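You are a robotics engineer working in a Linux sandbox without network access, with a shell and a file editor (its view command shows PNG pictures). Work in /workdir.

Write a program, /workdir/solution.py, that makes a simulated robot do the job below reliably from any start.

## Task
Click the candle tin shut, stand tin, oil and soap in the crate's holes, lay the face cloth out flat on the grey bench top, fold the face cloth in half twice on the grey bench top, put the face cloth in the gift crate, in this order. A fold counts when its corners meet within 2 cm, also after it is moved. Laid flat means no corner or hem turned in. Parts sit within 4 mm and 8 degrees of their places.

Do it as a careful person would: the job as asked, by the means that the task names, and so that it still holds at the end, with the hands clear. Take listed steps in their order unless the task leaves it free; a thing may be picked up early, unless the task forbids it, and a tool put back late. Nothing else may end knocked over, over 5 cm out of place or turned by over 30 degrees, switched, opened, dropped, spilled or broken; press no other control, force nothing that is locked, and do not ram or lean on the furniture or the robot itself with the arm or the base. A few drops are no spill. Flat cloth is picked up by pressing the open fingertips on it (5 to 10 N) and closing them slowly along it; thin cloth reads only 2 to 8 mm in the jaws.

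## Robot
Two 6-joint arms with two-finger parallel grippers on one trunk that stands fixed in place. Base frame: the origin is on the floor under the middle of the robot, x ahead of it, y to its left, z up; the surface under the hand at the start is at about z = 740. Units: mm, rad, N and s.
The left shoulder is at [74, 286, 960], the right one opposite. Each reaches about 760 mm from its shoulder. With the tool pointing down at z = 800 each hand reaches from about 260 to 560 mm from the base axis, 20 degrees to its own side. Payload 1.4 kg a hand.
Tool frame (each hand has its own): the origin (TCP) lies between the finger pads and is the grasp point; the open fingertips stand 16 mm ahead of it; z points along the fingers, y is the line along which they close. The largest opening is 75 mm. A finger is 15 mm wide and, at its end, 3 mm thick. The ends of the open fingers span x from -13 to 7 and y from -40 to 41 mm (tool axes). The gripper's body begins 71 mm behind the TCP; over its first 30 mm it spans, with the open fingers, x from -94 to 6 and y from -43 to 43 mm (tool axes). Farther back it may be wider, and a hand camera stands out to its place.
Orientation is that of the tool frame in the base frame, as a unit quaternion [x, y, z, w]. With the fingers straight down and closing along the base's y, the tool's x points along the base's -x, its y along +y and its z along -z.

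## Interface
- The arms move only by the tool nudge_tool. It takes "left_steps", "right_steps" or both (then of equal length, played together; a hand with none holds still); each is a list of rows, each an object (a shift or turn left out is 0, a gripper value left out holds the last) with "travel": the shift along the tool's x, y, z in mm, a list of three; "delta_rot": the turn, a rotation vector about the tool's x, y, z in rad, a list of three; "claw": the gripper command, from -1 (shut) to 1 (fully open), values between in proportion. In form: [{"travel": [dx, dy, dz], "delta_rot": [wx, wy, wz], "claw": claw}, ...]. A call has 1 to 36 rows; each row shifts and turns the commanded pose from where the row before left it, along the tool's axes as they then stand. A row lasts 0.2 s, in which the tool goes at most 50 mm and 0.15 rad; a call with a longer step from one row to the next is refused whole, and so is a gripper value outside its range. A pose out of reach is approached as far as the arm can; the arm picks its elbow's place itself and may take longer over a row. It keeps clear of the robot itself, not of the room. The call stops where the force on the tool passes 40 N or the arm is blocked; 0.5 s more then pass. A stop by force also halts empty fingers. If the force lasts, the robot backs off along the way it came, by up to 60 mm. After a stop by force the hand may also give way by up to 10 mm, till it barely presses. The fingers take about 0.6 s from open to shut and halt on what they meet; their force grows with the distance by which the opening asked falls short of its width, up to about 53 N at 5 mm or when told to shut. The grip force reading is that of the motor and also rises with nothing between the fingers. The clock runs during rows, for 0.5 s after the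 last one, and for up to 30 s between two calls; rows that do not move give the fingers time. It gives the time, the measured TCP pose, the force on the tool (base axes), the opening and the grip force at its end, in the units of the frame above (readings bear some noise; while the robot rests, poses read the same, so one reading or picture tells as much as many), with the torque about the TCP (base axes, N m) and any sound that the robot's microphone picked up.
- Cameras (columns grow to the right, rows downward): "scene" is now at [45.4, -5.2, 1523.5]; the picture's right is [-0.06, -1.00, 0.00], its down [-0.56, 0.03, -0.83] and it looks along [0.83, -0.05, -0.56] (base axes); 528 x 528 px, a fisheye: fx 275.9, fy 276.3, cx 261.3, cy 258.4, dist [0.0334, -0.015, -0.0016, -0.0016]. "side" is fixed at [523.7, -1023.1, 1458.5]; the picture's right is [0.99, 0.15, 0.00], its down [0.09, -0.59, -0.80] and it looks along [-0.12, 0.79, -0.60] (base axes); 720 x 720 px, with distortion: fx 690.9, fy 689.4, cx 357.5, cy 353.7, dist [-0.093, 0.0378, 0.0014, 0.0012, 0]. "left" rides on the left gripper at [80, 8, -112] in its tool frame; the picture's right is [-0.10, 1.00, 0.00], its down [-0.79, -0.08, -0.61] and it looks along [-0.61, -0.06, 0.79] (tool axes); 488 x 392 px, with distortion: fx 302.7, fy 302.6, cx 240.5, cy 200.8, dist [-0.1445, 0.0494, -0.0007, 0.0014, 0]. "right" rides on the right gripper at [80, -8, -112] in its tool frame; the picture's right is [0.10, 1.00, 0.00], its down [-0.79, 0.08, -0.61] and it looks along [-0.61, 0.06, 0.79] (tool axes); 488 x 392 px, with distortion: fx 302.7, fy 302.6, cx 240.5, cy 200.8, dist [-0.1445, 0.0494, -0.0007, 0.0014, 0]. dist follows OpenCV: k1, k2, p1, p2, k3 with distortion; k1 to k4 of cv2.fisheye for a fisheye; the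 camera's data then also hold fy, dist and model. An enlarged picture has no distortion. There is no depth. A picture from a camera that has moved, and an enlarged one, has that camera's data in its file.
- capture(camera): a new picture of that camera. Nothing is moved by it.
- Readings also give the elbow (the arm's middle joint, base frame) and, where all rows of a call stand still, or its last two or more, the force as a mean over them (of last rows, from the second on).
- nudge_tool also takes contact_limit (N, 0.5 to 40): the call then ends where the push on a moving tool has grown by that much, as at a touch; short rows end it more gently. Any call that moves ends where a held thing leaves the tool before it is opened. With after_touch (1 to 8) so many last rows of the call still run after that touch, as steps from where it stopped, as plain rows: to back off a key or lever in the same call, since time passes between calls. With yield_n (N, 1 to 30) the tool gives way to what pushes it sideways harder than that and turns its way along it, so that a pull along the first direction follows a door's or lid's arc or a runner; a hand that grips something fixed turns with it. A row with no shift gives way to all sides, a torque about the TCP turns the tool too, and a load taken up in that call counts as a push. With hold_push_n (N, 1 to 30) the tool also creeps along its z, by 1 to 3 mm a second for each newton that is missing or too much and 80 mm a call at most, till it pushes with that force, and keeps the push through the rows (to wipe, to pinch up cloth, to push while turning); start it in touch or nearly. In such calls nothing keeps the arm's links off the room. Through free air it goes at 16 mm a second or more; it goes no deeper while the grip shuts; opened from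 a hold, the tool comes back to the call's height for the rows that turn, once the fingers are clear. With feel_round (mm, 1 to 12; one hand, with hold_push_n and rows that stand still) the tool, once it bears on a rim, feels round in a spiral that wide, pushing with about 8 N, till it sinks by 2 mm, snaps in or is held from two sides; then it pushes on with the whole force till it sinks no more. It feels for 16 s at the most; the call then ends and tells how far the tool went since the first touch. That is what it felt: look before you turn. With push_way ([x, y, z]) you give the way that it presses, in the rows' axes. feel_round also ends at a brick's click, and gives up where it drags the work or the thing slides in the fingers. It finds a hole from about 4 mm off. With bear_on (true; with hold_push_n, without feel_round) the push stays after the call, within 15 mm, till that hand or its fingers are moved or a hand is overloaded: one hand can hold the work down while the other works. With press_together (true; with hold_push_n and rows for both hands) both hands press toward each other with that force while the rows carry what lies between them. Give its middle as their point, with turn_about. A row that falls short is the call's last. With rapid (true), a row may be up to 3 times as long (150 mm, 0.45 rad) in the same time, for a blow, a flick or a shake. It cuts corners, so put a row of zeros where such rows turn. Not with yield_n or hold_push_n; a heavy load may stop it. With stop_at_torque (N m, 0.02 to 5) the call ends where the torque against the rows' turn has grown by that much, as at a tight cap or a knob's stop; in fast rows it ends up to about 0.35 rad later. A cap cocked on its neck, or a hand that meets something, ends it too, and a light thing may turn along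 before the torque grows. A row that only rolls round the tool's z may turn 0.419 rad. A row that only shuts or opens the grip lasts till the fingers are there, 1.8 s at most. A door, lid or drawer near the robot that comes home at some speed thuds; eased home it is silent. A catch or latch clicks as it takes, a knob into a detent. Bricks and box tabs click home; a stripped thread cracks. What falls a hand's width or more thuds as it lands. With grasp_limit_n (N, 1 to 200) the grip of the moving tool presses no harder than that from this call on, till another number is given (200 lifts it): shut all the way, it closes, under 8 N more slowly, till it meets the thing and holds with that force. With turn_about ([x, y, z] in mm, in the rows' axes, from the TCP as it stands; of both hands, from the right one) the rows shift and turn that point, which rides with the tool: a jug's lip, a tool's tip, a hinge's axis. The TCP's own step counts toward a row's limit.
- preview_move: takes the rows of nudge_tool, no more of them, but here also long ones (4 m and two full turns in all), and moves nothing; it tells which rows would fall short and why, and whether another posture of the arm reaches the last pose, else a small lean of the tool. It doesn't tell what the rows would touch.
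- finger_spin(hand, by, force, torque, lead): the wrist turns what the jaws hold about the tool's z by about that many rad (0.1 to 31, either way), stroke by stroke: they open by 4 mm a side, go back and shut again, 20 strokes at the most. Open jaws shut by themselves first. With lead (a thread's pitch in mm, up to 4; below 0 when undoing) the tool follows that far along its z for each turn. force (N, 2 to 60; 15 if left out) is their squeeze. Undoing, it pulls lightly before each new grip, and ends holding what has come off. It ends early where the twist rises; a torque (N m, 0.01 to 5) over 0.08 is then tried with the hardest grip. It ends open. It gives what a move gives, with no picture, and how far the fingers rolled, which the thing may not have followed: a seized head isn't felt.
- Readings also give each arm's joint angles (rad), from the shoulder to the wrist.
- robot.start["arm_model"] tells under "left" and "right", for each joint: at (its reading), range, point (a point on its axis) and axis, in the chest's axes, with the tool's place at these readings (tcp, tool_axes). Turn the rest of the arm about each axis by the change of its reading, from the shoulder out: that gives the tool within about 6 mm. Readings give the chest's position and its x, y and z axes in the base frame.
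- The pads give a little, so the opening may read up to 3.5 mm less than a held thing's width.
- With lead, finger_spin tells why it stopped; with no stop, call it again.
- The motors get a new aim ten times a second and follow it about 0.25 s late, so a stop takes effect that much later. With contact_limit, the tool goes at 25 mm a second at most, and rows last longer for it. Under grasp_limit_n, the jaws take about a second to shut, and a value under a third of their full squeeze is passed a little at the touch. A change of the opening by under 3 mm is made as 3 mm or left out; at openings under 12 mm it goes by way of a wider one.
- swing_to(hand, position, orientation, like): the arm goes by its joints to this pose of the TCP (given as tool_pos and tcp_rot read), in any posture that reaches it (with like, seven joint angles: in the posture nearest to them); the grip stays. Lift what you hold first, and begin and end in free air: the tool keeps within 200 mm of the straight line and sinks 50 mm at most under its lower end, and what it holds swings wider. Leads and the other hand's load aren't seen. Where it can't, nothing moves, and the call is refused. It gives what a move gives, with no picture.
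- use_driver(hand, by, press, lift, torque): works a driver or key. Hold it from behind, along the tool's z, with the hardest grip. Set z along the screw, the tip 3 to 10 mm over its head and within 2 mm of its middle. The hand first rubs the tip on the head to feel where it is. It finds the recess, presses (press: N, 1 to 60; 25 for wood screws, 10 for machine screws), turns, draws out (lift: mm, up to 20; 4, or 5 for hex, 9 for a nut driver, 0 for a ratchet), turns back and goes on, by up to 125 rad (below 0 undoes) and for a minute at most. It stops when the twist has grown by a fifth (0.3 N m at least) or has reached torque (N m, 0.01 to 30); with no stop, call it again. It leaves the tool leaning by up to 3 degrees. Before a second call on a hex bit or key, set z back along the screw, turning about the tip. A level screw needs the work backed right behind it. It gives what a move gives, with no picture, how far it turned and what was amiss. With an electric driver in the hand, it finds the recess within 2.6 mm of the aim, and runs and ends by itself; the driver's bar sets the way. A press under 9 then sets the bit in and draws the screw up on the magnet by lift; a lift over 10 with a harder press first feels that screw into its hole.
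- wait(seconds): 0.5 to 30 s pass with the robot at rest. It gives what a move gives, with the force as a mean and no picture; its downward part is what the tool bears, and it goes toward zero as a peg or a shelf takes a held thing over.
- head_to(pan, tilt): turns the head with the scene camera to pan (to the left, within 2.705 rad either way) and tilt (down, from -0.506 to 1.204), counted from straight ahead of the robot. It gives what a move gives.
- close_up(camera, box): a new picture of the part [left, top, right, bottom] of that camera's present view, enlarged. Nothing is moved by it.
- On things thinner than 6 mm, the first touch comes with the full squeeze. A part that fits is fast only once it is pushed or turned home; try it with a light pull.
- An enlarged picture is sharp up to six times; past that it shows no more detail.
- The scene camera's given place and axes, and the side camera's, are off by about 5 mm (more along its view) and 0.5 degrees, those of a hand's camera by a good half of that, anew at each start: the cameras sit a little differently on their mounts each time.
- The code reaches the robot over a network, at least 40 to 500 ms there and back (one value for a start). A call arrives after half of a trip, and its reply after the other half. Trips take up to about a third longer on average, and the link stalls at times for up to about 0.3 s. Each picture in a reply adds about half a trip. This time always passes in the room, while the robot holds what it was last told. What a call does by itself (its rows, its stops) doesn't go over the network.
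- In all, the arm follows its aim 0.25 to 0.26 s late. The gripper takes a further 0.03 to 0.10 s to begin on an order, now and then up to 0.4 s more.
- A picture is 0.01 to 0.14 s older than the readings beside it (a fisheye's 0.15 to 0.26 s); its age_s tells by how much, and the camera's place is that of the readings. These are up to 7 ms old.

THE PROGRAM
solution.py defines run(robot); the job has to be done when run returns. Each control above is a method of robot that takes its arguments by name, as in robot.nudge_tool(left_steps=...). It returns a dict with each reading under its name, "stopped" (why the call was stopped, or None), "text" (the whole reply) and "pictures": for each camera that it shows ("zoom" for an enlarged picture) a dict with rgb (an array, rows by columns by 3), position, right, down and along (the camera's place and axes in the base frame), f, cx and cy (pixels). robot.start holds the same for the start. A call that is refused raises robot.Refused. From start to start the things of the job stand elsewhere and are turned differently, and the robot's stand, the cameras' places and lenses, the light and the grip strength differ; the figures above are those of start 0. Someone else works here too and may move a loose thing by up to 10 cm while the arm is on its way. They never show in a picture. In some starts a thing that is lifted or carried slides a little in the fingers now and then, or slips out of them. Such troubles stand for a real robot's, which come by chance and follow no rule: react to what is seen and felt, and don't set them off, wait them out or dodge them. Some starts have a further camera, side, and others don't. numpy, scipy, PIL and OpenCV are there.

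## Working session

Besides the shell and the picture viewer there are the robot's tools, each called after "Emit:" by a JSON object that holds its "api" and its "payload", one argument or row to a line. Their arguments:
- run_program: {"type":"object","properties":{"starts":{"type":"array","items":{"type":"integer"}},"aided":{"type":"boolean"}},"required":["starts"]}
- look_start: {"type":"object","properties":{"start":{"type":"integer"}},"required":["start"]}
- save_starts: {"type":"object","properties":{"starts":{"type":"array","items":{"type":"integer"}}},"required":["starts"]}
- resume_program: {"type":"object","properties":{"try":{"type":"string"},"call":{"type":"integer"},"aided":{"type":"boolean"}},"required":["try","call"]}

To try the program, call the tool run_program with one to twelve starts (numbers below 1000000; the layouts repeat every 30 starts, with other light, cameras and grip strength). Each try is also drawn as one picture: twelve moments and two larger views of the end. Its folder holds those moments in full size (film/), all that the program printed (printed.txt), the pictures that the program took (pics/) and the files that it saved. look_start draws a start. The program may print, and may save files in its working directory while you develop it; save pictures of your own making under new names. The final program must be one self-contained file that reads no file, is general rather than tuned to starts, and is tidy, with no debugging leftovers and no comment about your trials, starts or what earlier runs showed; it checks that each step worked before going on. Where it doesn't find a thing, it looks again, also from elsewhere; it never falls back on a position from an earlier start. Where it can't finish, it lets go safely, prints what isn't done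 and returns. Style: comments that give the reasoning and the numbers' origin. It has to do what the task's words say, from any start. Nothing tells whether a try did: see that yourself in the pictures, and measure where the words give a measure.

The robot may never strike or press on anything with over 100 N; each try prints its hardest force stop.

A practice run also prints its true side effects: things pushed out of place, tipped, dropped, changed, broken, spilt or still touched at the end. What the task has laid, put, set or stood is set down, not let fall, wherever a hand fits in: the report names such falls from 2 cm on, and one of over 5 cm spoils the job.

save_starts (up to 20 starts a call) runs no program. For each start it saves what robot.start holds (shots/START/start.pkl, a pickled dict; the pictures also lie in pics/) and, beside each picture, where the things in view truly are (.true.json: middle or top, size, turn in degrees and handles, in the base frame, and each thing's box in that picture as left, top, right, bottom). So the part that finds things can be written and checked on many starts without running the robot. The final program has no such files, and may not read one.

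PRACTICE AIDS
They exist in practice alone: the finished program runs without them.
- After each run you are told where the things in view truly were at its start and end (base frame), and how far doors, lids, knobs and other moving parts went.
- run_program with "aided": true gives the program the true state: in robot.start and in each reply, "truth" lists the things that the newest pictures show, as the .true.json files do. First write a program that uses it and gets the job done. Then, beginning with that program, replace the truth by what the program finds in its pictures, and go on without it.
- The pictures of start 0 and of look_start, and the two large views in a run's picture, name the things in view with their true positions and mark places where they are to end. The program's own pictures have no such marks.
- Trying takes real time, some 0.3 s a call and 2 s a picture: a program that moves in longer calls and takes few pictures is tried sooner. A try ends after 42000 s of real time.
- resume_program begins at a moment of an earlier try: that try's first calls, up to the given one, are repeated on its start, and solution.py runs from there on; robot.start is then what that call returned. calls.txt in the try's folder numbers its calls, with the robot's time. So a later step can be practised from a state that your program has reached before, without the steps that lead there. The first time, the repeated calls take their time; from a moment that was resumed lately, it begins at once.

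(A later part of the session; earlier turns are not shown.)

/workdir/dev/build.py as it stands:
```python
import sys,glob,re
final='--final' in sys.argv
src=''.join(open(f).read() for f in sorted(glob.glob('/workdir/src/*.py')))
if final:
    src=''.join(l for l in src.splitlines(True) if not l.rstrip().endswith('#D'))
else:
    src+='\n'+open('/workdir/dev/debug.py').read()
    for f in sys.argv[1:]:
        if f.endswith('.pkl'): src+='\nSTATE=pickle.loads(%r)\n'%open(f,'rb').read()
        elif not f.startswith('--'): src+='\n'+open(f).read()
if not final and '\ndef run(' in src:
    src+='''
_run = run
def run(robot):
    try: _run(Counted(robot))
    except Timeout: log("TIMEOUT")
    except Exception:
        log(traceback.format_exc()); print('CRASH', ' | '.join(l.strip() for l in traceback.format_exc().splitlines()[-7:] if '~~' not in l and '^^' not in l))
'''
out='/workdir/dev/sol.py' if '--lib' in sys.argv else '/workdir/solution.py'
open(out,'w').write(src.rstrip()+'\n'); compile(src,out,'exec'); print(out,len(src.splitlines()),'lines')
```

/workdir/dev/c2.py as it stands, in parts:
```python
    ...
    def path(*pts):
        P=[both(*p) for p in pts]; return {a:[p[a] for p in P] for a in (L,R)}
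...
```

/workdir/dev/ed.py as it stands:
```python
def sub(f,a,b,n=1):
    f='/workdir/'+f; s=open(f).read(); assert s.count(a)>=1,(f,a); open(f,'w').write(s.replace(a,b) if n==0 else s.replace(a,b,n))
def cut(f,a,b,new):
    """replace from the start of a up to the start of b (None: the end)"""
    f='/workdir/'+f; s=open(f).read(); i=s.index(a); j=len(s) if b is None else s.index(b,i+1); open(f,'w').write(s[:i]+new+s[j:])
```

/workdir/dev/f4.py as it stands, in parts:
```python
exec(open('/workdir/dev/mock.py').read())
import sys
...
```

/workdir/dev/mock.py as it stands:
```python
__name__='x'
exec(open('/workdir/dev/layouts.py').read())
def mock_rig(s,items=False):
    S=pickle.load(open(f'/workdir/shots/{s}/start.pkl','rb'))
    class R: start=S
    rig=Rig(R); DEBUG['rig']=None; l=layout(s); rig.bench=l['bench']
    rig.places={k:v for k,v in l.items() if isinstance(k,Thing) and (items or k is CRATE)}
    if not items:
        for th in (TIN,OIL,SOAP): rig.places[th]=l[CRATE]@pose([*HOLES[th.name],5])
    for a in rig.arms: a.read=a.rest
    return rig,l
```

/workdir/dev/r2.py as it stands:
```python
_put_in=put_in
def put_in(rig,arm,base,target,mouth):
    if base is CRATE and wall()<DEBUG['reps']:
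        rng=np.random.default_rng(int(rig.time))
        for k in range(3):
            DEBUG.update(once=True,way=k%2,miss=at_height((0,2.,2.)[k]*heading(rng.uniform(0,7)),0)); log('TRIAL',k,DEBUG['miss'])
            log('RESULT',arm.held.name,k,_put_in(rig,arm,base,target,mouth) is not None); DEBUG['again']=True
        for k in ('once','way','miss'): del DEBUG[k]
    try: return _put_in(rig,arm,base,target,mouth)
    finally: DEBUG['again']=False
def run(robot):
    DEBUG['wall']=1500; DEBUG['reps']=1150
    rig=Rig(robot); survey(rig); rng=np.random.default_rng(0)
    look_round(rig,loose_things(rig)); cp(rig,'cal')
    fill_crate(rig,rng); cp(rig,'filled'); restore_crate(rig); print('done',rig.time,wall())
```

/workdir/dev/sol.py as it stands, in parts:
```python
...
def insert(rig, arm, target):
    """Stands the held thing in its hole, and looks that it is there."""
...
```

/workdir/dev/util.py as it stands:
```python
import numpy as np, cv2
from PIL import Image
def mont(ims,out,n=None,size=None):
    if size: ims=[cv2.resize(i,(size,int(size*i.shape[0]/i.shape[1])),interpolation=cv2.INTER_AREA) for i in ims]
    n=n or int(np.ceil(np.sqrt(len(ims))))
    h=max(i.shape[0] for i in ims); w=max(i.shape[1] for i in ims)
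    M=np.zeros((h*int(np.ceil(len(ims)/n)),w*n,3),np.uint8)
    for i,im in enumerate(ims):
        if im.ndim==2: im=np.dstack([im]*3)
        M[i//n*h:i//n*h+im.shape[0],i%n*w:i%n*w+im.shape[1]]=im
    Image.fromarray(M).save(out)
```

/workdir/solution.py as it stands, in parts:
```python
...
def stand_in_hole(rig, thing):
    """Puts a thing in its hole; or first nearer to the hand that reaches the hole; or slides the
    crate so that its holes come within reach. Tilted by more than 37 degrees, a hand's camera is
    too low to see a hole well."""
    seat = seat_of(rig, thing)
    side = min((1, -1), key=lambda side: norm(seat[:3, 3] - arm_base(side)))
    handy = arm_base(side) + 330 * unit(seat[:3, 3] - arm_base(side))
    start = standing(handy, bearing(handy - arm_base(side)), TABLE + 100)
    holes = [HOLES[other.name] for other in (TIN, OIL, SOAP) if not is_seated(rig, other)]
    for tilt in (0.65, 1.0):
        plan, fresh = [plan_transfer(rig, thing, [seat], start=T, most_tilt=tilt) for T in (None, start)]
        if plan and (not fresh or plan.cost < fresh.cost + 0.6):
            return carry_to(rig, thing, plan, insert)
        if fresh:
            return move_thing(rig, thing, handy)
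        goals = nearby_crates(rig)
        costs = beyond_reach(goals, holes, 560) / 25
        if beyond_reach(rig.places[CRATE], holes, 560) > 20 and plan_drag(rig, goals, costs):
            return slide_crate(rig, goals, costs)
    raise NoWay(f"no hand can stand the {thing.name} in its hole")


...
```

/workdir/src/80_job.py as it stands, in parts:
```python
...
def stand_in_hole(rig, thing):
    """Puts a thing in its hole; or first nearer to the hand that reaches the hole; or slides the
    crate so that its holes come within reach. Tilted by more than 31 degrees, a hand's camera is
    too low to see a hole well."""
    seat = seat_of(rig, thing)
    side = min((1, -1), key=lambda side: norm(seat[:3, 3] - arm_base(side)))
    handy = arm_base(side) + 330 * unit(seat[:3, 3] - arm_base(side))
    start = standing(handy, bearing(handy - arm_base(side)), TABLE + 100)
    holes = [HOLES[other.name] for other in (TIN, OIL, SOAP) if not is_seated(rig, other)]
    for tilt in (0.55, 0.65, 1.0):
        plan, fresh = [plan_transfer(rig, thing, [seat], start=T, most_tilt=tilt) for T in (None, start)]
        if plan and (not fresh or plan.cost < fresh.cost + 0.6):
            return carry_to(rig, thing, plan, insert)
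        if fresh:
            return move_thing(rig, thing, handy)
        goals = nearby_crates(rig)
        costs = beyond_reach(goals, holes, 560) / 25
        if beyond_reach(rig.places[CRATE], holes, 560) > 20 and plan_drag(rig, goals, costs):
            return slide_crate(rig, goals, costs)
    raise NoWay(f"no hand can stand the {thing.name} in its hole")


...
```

```bash
cd /workdir; for s in 0 3 13 29; do echo == $s; cut -c1-140 runs/032_start$s/log.txt | grep  "entered\|trouble\|pushed\|transfer\|drag\|TIMEOUT\|stop:\|seated\|TRIAL [12]" | sed 's/  */ /g'; done
```

```text
== 0
 76.9 transfer lid right [ 401.2 -330.6 759.2] [ 0.2 8.6 -0. ] -> [501.5 -86.7 799.2] [-0.3 8.6 0. ] 0.15
 105.3 entered lid 4 [-0.8 8. 4. ] [1.1 2.3 1.1] 0.51 [-1.9 -1.4 5.1]
 108.3 pushed 11 [-0.7 1. -1.3] [ 1.8 -0.6 11.4] 
 111.2 pushed 19 [-0.5 0.2 -2.5] [ 1.1 0.6 20.1] snap
 113.5 pushed 1.00 [ 1.7 -0.4 2.8] [-3.9 -1.7 1. ] snap
 123.2 drag right [ 486.9 -376.7 781. ] [-83. 0. 0.] [ 624.8 -359.7 740. ] [7. 0.] -> [ 493.7 -376.1 740. ] [6.1 0. ] 0.27
 139.9 dragged 5.80 [4.6 0.2 4. ] [ 496.7 -376.6 741. ] [5.9 0.7]
 147.9 transfer tin right [500.3 -86.7 795.1] [-0.3 17.2 0. ] -> [ 589.7 -305.5 800.1] [-39.4 17.2 0. ] 0.30
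 180.5 entered tin 4 [-2.2 6.9 6.1] [-1.1 0.4 0.8] 0.39 [1.5 0.1 3.3]
 180.5 TRIAL 1 [2. 0.4 0. ]
 194.4 entered tin 4 [ 0.4 8.9 -1.2] [-0.3 -0.1 0.9] 0.50 [2.1 0.3 2.7]
 194.4 TRIAL 2 [-1.3 -1.5 0. ]
 213.5 entered tin 4 [-2.2 7. 6. ] [-2.1 0.3 0.3] 0.21 [2.1 0.2 2.8]
 229.0 entered tin 4 [-2.2 7. 6. ] [-1.8 0.4 0.8] 0.49 [1.8 0.4 3.2]
 232.3 seated tin 0.63 [-1.7 2.7 2. ] 0.58
 238.5 transfer oil right [ 432.3 -228.1 793.1] [ 0. 17.2 0. ] -> [ 590.4 -372.4 798.1] [ 6.6 17.2 0. ] 0.30
 272.7 entered oil 4 [ 1.3 11.4 -3.3] [ 1.4 0.5 -0.6] 0.51 [2.9 0.1 6.1]
 272.7 TRIAL 1 [-0.5 -1.9 0. ]
 288.7 entered oil 4 [ 4.4 5.6 -11.2] [-3.7 -2.4 16.7] 0.45 [ 2.1 -0.1 2.9]
 288.7 TRIAL 2 [1.7 1.1 0. ]
 302.2 entered oil 4 [ 1.5 11.4 -3.4] [ 0.9 1.1 -0.4] 0.12 [ 2.5 -1.2 3. ]
 318.2 entered oil 4 [ 1.6 11.4 -3.5] [ 0.7 -0.3 -0.6] 0.63 [-2.2 -0.8 0.2]
 321.8 seated oil 0.49 [ 0.5 -1.7 0. ] 0.49
 327.8 transfer soap right [ 396.5 -548.2 777.6] [ 2.8 24.1 0. ] -> [ 596. -431. 782.6] [ 6.6 24.1 0. ] 0.72
 360.4 entered soap 3 [ 3.4 6.2 -7.3] [-0.1 -0.4 0.1] 0.73 [ 2.4 -1.1 2.8]
 360.4 TRIAL 1 [-1.9 -0.6 0. ]
 374.2 entered soap 3 [ 2.4 -6.5 -6.6] [ 0.1 0.1 -0.6] 0.46 [-3.3 0.5 3.7]
 374.2 TRIAL 2 [-2. -0.3 0. ]
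 390.1 entered soap 3 [ 3.4 6.2 -7.3] [-0.1 -0.5 -0.4] 0.85 [ 2.4 -1.7 4.3]
 406.3 entered soap 3 [ 3.4 6.2 -7.3] [-0.3 0.3 -0.1] 0.44 [3.6 0.1 3.6]
 409.9 seated soap 0.71 [-0.3 -1.5 1.6] 0.23
 420.6 drag right [ 355. -391.3 781. ] [-83.6 0. 0. ] [ 493.2 -375.8 740. ] [6.4 0. ] -> [ 624.8 -359.7 740. ] [7. 0.] 0.27
 436.3 dragged 5.80 [-4.4 0.5 0.6] [ 623.3 -358.6 739.6] [7.5 0.4]
== 3
 62.2 transfer lid right [ 300.4 -268.7 758.5] [ 0.4 0. -0. ] -> [ 261.2 -358.2 798.5] [13.9 0. 0. ] 0.00
 77.0 trouble the lid is not squarely in the fingers
 81.2 transfer lid right [ 281.7 -174.4 758.5] [ 2.7 0. -0. ] -> [ 261.2 -358.2 798.5] [13.9 0. 0. ] 0.00
 106.4 entered lid 4 [ 0.3 -7.7 4.5] [-2.3 0.7 8.4] 0.37 [1.8 0.2 0.2]
 118.0 entered lid 1 [0. 0. 0.] [-1. -0.1 3. ] 0.11 [0. 0.2 3.4]
 120.7 pushed 11 [-0.2 0.8 -1.8] [-1.2 -0.2 12.8] snap
 122.8 pushed 1.00 [ 0.3 -0.6 0.7] [-1.9 1.6 0. ] snap
 130.6 transfer tin right [ 261.2 -358.2 794. ] [28.9 0. -0. ] -> [ 415. -303. 799.] [88.2 0. 0. ] 0.05
 157.1 entered tin 4 [ 0.2 -0.3 8.9] [ 1.7 -0.7 1.3] 0.42 [-1.5 -0.8 4.5]
 157.1 TRIAL 1 [1.7 1.1 0. ]
 169.6 entered tin 4 [-0.2 0.3 -8.9] [-0.2 -2. 1.8] 0.64 [0.8 0.2 3.3]
 169.6 TRIAL 2 [-1.8 -0.8 0. ]
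 183.6 entered tin 4 [ 0.3 -0.3 8.9] [ 1.1 -0.7 0.1] 0.68 [-1.4 1. 4.9]
 196.2 entered tin 4 [ 0.4 -0.2 8.9] [2. 0.2 0.8] 0.50 [-0.5 0. 2. ]
 199.3 seated tin 0.66 [2.7 0.6 1.6] 0.90
 206.2 transfer oil right [ 233.6 -285.4 792. ] [60.4 0. 0. ] -> [ 464.8 -257.7 797. ] [-76.7 0. 0. ] 0.00
 238.0 entered oil 4 [ -0.2 -1.4 -11.6] [ 0.9 -0.7 -0.8] 0.94 [-2.2 0.3 3.4]
 238.0 TRIAL 1 [0.6 1.9 0. ]
 250.4 entered oil 4 [-0.1 1.4 11.6] [-2.1 1.6 0.3] 0.93 [-1.9 0.1 1.7]
 250.4 TRIAL 2 [ 2. -0. 0.]
 264.5 entered oil 4 [ -0.3 -1.4 -11.6] [ 1.8 -1. -0.1] 1.26 [-2.4 0.9 3.2]
 276.9 entered oil 4 [ -0.3 -1.4 -11.6] [ 1. -1.7 0.1] 0.98 [-2.3 0.3 3.2]
 280.4 seated oil 0.59 [ 1.5 -1.8 0.6] 0.73
 285.3 transfer soap right [ 278.1 -485. 776.5] [31.1 0. 0. ] -> [ 507.7 -217.3 781.5] [-46.8 0. 0. ] 0.35
 312.3 entered soap 3 [-0.4 6.3 6.3] [-0.8 0.1 0.7] 0.29 [3. 0.8 4.1]
 312.3 TRIAL 1 [-0.7 -1.9 0. ]
 324.9 entered soap 3 [ 0.4 6.3 -6.4] [-0.8 0.5 0.3] 0.41 [-1.3 0.1 2.9]
 324.9 TRIAL 2 [-2. -0.1 0. ]
 337.3 entered soap 3 [-0.4 6.3 6.3] [-2.1 -0.2 1. ] 0.56 [1.3 0.4 3.2]
 349.7 entered soap 3 [ 0.4 6.3 -6.3] [-0.7 0.7 -0.1] 0.23 [-2.4 -0.9 5.5]
 352.7 seated soap 0.78 [-0.3 1.4 2.2] 0.37
== 13
 75.6 trouble no hand can move the open tin
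 133.1 transfer lid right [ 367.3 -204.7 759.6] [ 0.8 24.1 -0. ] -> [513.7 11.4 799.6] [ 1.6 24.1 0. ] 0.42
 161.1 entered lid 4 [-2.7 7.5 5.7] [1.9 1.4 1.4] 0.58 [1.1 0.3 5.4]
 164.0 pushed 11 [-0.8 1.3 -1.8] [ 1.2 0.9 10.8] 
 166.9 pushed 19 [-1.6 1.1 -2.5] [ 0.3 -0.9 20.2] snap
 169.2 pushed 1.00 [ 3. -2.4 3.7] [-2.2 -2.4 0.9] snap
 179.1 transfer tin right [513.7 11.4 795.1] [ 1.6 24.1 0. ] -> [ 621.4 -354.6 800.1] [ 9.2 24.1 0. ] 0.52
 212.6 entered tin 4 [ 1.4 8.7 -2.7] [0.6 0.2 0.9] 0.22 [ 2.5 -1. 2.2]
 212.6 TRIAL 1 [1.7 1.1 0. ]
 228.3 entered tin 4 [ 4.3 4.3 -9. ] [ 0.6 -0.3 0.5] 0.33 [ 2.1 -0.7 2.4]
 228.3 TRIAL 2 [ 1.4 -1.4 0. ]
 244.2 entered tin 4 [ 1.5 8.7 -2.8] [ 0.5 -1.4 0.6] 0.40 [ 2.9 -0.5 2.7]
 263.1 entered tin 4 [ 1.6 8.7 -2.8] [ 0.9 -0.5 0.4] 0.30 [ 1.3 -2. 2.8]
 267.4 seated tin 0.78 [-2.3 -2.1 1.4] 0.39
 273.6 transfer oil right [ 347.3 -403.2 792. ] [0.1 0. 0. ] -> [ 568. -313.3 797. ] [113.7 0. 0. ] 0.26
 305.3 entered oil 4 [ -0.5 -4.9 -10.6] [-0.4 -2.5 1.1] 0.70 [-4.5 -0.1 0. ]
 305.3 TRIAL 1 [1.6 1.2 0. ]
 319.0 entered oil 4 [ -0.4 -11. -4. ] [-0.1 -0.3 0.8] 0.56 [-2.4 0.8 0.4]
 319.0 TRIAL 2 [-1. 1.8 0. ]
 332.7 entered oil 4 [ -0.6 -4.9 -10.6] [-0.8 -2.2 1.5] 0.95 [2.9 0.8 3.2]
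 346.4 entered oil 4 [ -0.7 -4.9 -10.6] [-0.4 -2.3 1.4] 0.53 [ 1.2 -0.2 3.2]
 350.7 seated oil 0.69 [-0.1 -1.5 -0.2] 0.28
 359.2 transfer soap right [ 375.7 -312.2 777.2] [-35.6 8.6 -0. ] -> [ 519.2 -277.6 782.2] [-36.3 8.6 0. ] 0.47
 386.5 entered soap 4 [ 0.7 -6.4 -6.2] [ 0.6 -1.4 0.9] 0.55 [-3.2 0.6 4.2]
 390.1 seated soap 0.64 [0.5 1.1 2.6] 0.42
== 29
 52.1 transfer lid right [ 284. -444.6 758.5] [-1.4 0. -0. ] -> [ 335.8 -282.5 798.5] [28.1 0. 0. ] 0.00
 73.6 entered lid 4 [ 0.3 8.1 -3.6] [ 3.2 -0.1 2.7] 1.10 [-0.2 0.8 2.6]
 76.2 pushed 11 [ 0.8 0.1 -1.2] [ 1.4 0.5 12.1] 
 78.7 pushed 19 [ 0.5 -0.5 -1.7] [ 1.9 1.2 19. ] snap
 80.7 pushed 1.00 [-2.7 0.1 1.4] [0. 0.6 1.8] snap
 88.0 transfer tin right [ 332.4 -287.9 794.4] [58.1 37.2 0. ] -> [ 638.2 -476. 799.4] [13.5 37.2 0. ] 0.75
 112.7 entered tin 4 [ 4.3 7.7 -6.5] [ 3. -1.1 0.3] 0.52 [ 1.9 -1. 2.9]
 112.7 TRIAL 1 [-1. -1.7 0. ]
 125.1 entered tin 4 [ 7.5 1.7 -11.5] [ 0.3 -1.6 0.2] 0.41 [-2.7 1.6 0.5]
 125.1 TRIAL 2 [-0.9 1.8 0. ]
 137.5 entered tin 4 [ 4.7 7.7 -6.8] [ 2.8 0.1 -0.7] 0.67 [ 1.5 -0.9 4.8]
 149.9 entered tin 4 [ 4.9 7.7 -6.9] [ 4.3 -1.6 -0.2] 0.60 [ 2.2 -0.8 3.4]
 152.7 seated tin 0.87 [-0.7 -4.3 1.7] 0.27
 157.8 transfer oil right [ 244.7 -351.7 792.4] [-90.1 37.2 -0. ] -> [ 624.6 -537.9 797.4] [-17.4 37.2 0. ] 0.83
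 169.9 trouble the oil slipped out of the fingers
 173.4 transfer oil right [ 242. -345.3 792.4] [-90. 37.2 -0. ] -> [ 624.5 -537.8 797.4] [-17.4 37.2 0. ] 0.90
 197.4 entered oil 4 [ 1.2 11.9 -1.7] [-0.5 0.1 0.2] 0.15 [ 1.4 -1.1 3.6]
 197.4 TRIAL 1 [-1.2 -1.6 0. ]
 208.7 entered oil 4 [ 8.4 7. -12.7] [-0.2 -0.8 0.4] 0.31 [-1.4 1.2 4.2]
 208.7 TRIAL 2 [ 2. -0.2 0. ]
 222.5 entered oil 4 [ 1.2 11.9 -1.7] [-0.3 -0.5 -0.1] 0.37 [-3.1 1.6 0.6]
 233.8 entered oil 4 [ 1.2 11.9 -1.8] [ 8.9 -4.5 16.6] 1.92 [ 2.3 -0.8 4.7]
 246.0 entered oil 4 [ 8.6 6.9 -12.8] [-0.2 -0.7 0.2] 0.30 [ 1.8 -0.4 3.3]
 249.2 seated oil 0.73 [ 0. -2.6 0.7] 0.34
 253.8 transfer soap right [ 326.5 -641. 776.9] [-51.5 37.2 0. ] -> [ 605.2 -592.8 781.9] [-17.3 37.2 0. ] 0.95
 275.8 entered soap 2 [ 5.5 6.1 -8.6] [ 8.9 -4.2 16.3] 2.35 [ 2.8 -2.6 3.8]
 275.8 TRIAL 1 [1.4 1.5 0. ]
 289.1 entered soap 2 [-5.5 6.2 8.5] [ 9.9 -2.6 14.6] 2.27 [-3.6 1.9 2.3]
 289.1 TRIAL 2 [1.7 1. 0. ]
 301.2 entered soap 2 [ 5.5 6.1 -8.6] [10.3 -3.8 16.3] 2.18 [ 3.4 -1. 3.7]
 312.3 entered soap 2 [ 5.5 6.1 -8.6] [ 8.4 -5. 15.9] 2.17 [-0.3 -0.6 3.1]
 325.7 entered soap 2 [-5.5 6.2 8.6] [ 9. -3.9 16. ] 2.49 [ 3.3 -1.8 3.1]
 338.1 entered soap 2 [ 5.5 6.2 -8.6] [ 0.3 -0.6 -0.3] 0.46 [ 2.3 -0.7 4.3]
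 340.9 seated soap 0.83 [-0.9 -1.9 1.9] 0.21
```

```bash
cd /workdir && python3 - <<'E'
import sys; sys.path.insert(0,'/workdir/dev')
from ed import *
sub('src/80_job.py','for tilt in (0.65, 1.0):','for tilt in (0.55, 0.65, 1.0):')
sub('src/80_job.py','Tilted by more than 37 degrees, a hand\'s camera is\n    too low to see a hole well.','Tilted by more than 31 degrees, a hand\'s camera is\n    too low to see a hole well.')
E
python3 dev/build.py --lib; (timeout 500 python3 dev/f4.py "range(30)" | grep "SLIDE\|move\|37/\|TROUBLE\|43/"); for f in runs/026_start*/log.txt; do grep -h "T f1 after\|T f2 after\|T st after\|T f2 shut\|T st shut\|within" $f | sed 's/\[\[.*RES/RES/; s/\[\[.*//; s/  */ /g' | cut -c1-90 | sed "s/^/$(echo $f | sed 's/.*start//; s/.log.txt//') /"; done | head -100
```

```text
/workdir/dev/sol.py 2689 lines
0 lid r0/0.1 w4 | SLIDE r [-131, -16] -1 | tin r17/0.3 w4 | oil r17/0.3 w4 | soap r24/0.7 w3 0 s
1 lid r0/0.3 w4 | SLIDE r [-48, 29] -34 | tin r24/0.4 w4 | oil r0/0.1 w4 | soap r0/0.3 w4 2 s
6 lid r0/0.0 w4 | tin r24/0.4 w4 | move oil l57/1.3  | oil r0/0.3 w4 | soap r9/0.5 w4 0 s
8 lid r0/0.0 w4 | tin r24/0.4 w4 | oil l31/0.5 w4 | move soap r24/0.4  | soap l31/1.0 w2 0 s
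9 lid r0/0.0 w4 | SLIDE r [-158, 28] 36 | tin r0/0.1 w4 | oil r17/0.3 w4 | soap r31/0.8 w3 1 s
11 lid r0/0.0 w4 | tin r24/0.5 w4 | oil r31/0.5 w4 | SLIDE r [-81, 5] -2 | soap r24/0.7 w3 0 s
12 lid l0/0.0 w4 | move tin l0/0.9  | tin r17/0.3 w4 | oil r0/0.2 w4 | soap r9/0.5 w2 1 s
14 lid r0/0.0 w4 | tin r9/0.3 w4 | oil r24/0.4 w4 | SLIDE r [-43, -7] 0 | soap r24/0.7 w3 0 s
18 lid r0/0.0 w4 | tin r31/0.8 w4 | oil r31/0.5 w4 | move soap r53/1.0  | soap r31/0.9 w2 0 s
19 lid l0/0.0 w4 | tin l31/0.5 w4 | oil l31/0.7 w4 | move soap l53/1.6  | soap l9/0.5 w3 0 s
22 lid r0/0.0 w4 | tin r17/0.3 w4 | oil r24/0.5 w4 | SLIDE r [-57, 20] 2 | soap r24/1.1 w3 0 s
24 move lid r31/0.8  | lid l0/0.0 w4 | SLIDE l [-244, 167] -4 | tin l24/0.4 w4 | oil r24/0.4 w4 | soap r17/0.6 w4 1 s
25 lid r0/0.0 w4 | SLIDE r [-102, 7] -25 | tin r24/0.4 w4 | oil r17/0.3 w4 | soap r17/0.6 w3 1 s
27 lid r0/0.0 w4 | SLIDE l [-260, 276] 7 | tin l17/0.3 w4 | move oil r31/0.7  | oil l0/0.0 w4 | soap r24/0.8 w2 2 s
29 lid r0/0.0 w4 | SLIDE r [-81, 5] -2 | tin r24/0.4 w4 | oil r24/0.4 w4 | soap r24/0.7 w3 0 s
10  204.7 T f1 after [36.2, 36.2] RES L [-8, -6, 9] R [-22, -6, 6]
10  218.7 T f2 shut [3.0] 
10  220.7 within 14.45 corner moved [-5. -2.5]
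10  235.5 T f2 after [29.7] RES 
14  361.0 T f1 after [36.0, 35.6] RES L [-17, -8, 12] R [-21, -6, 12]
14  376.1 T f2 shut [6.2] 
14  378.1 within 22.49 corner moved [-15. -0.5]
14  398.6 T f2 after [29.4] RES 
17  186.4 T f1 after [35.8, 35.9] RES L [9, -11, 4] R [-7, -8, 5]
17  200.4 T f2 shut [3.9] 
17  202.2 within 23.55 corner moved [-14.5 1.5]
17  221.9 T f2 after [30.0] RES 
20  228.5 T f1 after [35.7, 35.7] RES L [-11, 1, 13] R [-12, -4, 7]
20  249.3 T f2 shut [7.5] 
20  251.6 within 33.56 corner moved [-25. -1.]
20  267.2 T f2 after [29.7] RES 
20  290.8 T st shut [8.4] 
20  307.6 T st after [30.6] RES 
20  428.1 T f1 after [36.6, 36.3] RES L [-22, -7, 6] R [-34, -1, 15]
20  444.1 T f2 shut [3.6] 
20  446.0 within 8.11 corner moved [-0. 1.]
20  462.1 T f2 after [30.0] RES 
21  218.3 T f1 after [35.8, 36.2] RES L [-7, -5, 12] R [-18, -9, 7]
21  234.2 T f2 shut [3.5] 
21  236.3 within 11.87 corner moved [-3. -4.]
21  253.0 T f2 after [30.0] RES 
22  188.5 T f1 after [36.0, 35.8] RES L [3, -14, 4] R [-7, -4, 11]
22  208.0 T f2 shut [7.6] 
22  210.2 within 25.17 corner moved [-17. 0.]
22  229.9 T f2 after [29.6] RES 
22  247.3 T st shut [6.4] 
22  268.1 T st after [29.6] RES 
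22  455.3 T f1 after [36.0, 36.4] RES L [7, -4, 9] R [0, -2, 9]
22  469.6 T f2 shut [5.6] 
22  471.4 within 19.45 corner moved [-11. -3.5]
22  491.4 T f2 after [29.8] RES 
22  507.6 T st shut [9.4] 
22  532.6 T st after [29.6] RES 
26  178.7 T f1 after [35.8, 35.6] RES L [5, -18, 5] R [-24, -14, 12]
26  202.6 T f2 shut [7.0] 
26  204.7 within 23.96 corner moved [-16. -1.5]
26  219.3 T f2 after [29.8] RES 
26  240.8 T st shut [11.4] 
26  256.8 T st after [29.6] RES 
26  405.7 T f1 after [36.4, 35.6] RES L [-9, -2, 6] R [-14, -5, 8]
26  419.7 T f2 shut [5.2] 
26  421.4 within 21.08 corner moved [-12. -0.5]
26  441.0 T f2 after [29.8] RES 
26  471.9 T st shut [8.4] 
26  492.8 T st after [30.4] RES 
37  260.1 T f1 after [36.4, 35.6] RES L [-20, -6, 2] R [-19, 1, 0]
37  275.0 T f2 shut [4.2] 
37  277.1 within 7.54 corner moved [ 2. -5.]
37  292.4 T f2 after [29.7] RES 
37  307.6 T st shut [6.4] 
37  330.1 T st after [29.4] RES 
4  218.7 T f1 after [36.2, 35.8] RES L [-16, 1, 4] R [0, 3, 7]
4  238.6 T f2 shut [8.8] 
4  240.6 within 21.73 corner moved [-13. -1.]
4  256.5 T f2 after [30.1] RES 
4  274.9 T st shut [6.2] 
4  291.3 T st after [30.2] RES 
4  413.6 T f1 after [36.3, 36.3] RES L [-5, -8, 9] R [-4, -8, 10]
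4  433.1 T f2 shut [6.6] 
4  435.0 within 28.07 corner moved [-19. 1.5]
4  450.7 T f2 after [30.6] RES 
4  468.4 T st shut [6.6] 
4  486.8 T st after [29.8] RES 
40  297.8 T f1 after [36.3, 36.6] RES L [-3, -4, 5] R [-5, -1, 5]
40  311.3 T f2 shut [5.0] 
40  313.1 within 28.18 corner moved [-18.5 1. ]
40  327.4 T f2 after [30.0] RES 
40  342.8 T st shut [9.9] 
40  361.6 T st after [30.4] RES 
7  181.3 T f1 after [36.0, 36.3] RES L [-27, -4, 12] R [-16, 1, 6]
7  202.4 T f2 shut [8.4] 
7  204.7 within 41.55 corner moved [-33. 2.5]
7  226.2 T f2 after [30.4] RES 
7  244.6 T st shut [9.3] 
7  261.5 T st after [29.8] RES 
```

```bash
cd /workdir && cat dev/dm.py; python3 dev/dm.py 026 "st_hand_down" "0:6" 3 400; ls runs/026_start4/dbg | grep jpg | tail -22 | tr '\n' ' '
```

```text
# montage of debug pictures: dm.py run_dir [pattern] [first:last] [cols] [size]
import sys,glob; sys.path.insert(0,'/workdir/dev')
from util import *
a=sys.argv[1:]; pat=a[1] if len(a)>1 else ''
F=[f for d in a[0].split(',') for f in sorted(glob.glob(f'/workdir/runs/{d}/dbg/*.jpg')) if any(p in f.split('/')[-1] for p in pat.split(','))]
if len(a)>2: F=eval('F[%s]'%a[2]) if ':' in a[2] else [F[int(i)] for i in a[2].split(',')]
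n=int(a[3]) if len(a)>3 else 4; size=int(a[4]) if len(a)>4 else 1560//n
print([f.split('/')[-1][:-4] for f in F])
mont([cv2.imread(f)[...,::-1] for f in F],'/workdir/dev/m1.png',n,size)
[]
022_f2_hand_down.jpg 023_f2_head.jpg 024_f2_hand_laid.jpg 025_f2_head_laid.jpg 026_cloth.jpg 027_st_hand_down.jpg 028_st_hand_laid.jpg 029_cloth.jpg 030_cloth.jpg 031_cloth.jpg 032_cloth.jpg 033_f1_hand.jpg 034_f1_hand.jpg 035_cloth.jpg 036_f2_hand_down.jpg 037_f2_head.jpg 038_f2_hand_laid.jpg 039_f2_head_laid.jpg 040_cloth.jpg 041_st_hand_down.jpg 042_st_hand_laid.jpg 043_cloth.jpg Traceback (most recent call last):
  File "/workdir/dev/dm.py", line 9, in <module>
    mont([cv2.imread(f)[...,::-1] for f in F],'/workdir/dev/m1.png',n,size)
    ~~~~^^^^^^^^^^^^^^^^^^^^^^^^^^^^^^^^^^^^^^^^^^^^^^^^^^^^^^^^^^^^^^^^^^^
  File "/workdir/dev/util.py", line 6, in mont
    h=max(i.shape[0] for i in ims); w=max(i.shape[1] for i in ims)
ValueError: max() iterable argument is empty
```

```bash
cd /workdir && ls && ls src dev && wc -l src/*
```

```text
dbg
dev
pics
runs
shots
solution.py
src
start0
dev:
b1.py
base0.py
build.py
bx.py
c0.py
c1.py
c10.py
c2.py
c3.py
c4.py
c5.py
c6.py
c7.py
c8.py
c9.py
cal.pkl
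cm.py
common.py
cv1.py
cv2_.py
debug.py
dm.py
dry.py
e1.py
e2.py
e3.py
e4.py
e5.py
ed.py
f1.py
f2.py
f3.py
f4.py
fit0.py
fit1.py
fit2.py
fx.py
h0.py
hs.py
k1.py
k2.py
kin0.py
layouts.py
lg.sh
locks
m1.png
m2.png
m3.png
mock.py
mont.py
old_folds.py
r1.py
r2.py
shape.py
sol.py
summ.py
t1.py
t2.py
t3.py
t4.py
t5.py
t6.py
t_ik.py
top.py
util.py
v1.py
v2.py
v3.py
v4.py
v5.py
x1.py

src:
10_geometry.py
15_things.py
20_camera.py
30_robot.py
40_survey.py
45_finding.py
50_placing.py
52_crate.py
55_cloth_sight.py
60_cloth_moves.py
65_cloth_work.py
80_job.py
   252 src/10_geometry.py
    93 src/15_things.py
   313 src/20_camera.py
   294 src/30_robot.py
   169 src/40_survey.py
   150 src/45_finding.py
   322 src/50_placing.py
   136 src/52_crate.py
   163 src/55_cloth_sight.py
   306 src/60_cloth_moves.py
   289 src/65_cloth_work.py
    83 src/80_job.py
  2570 total
```

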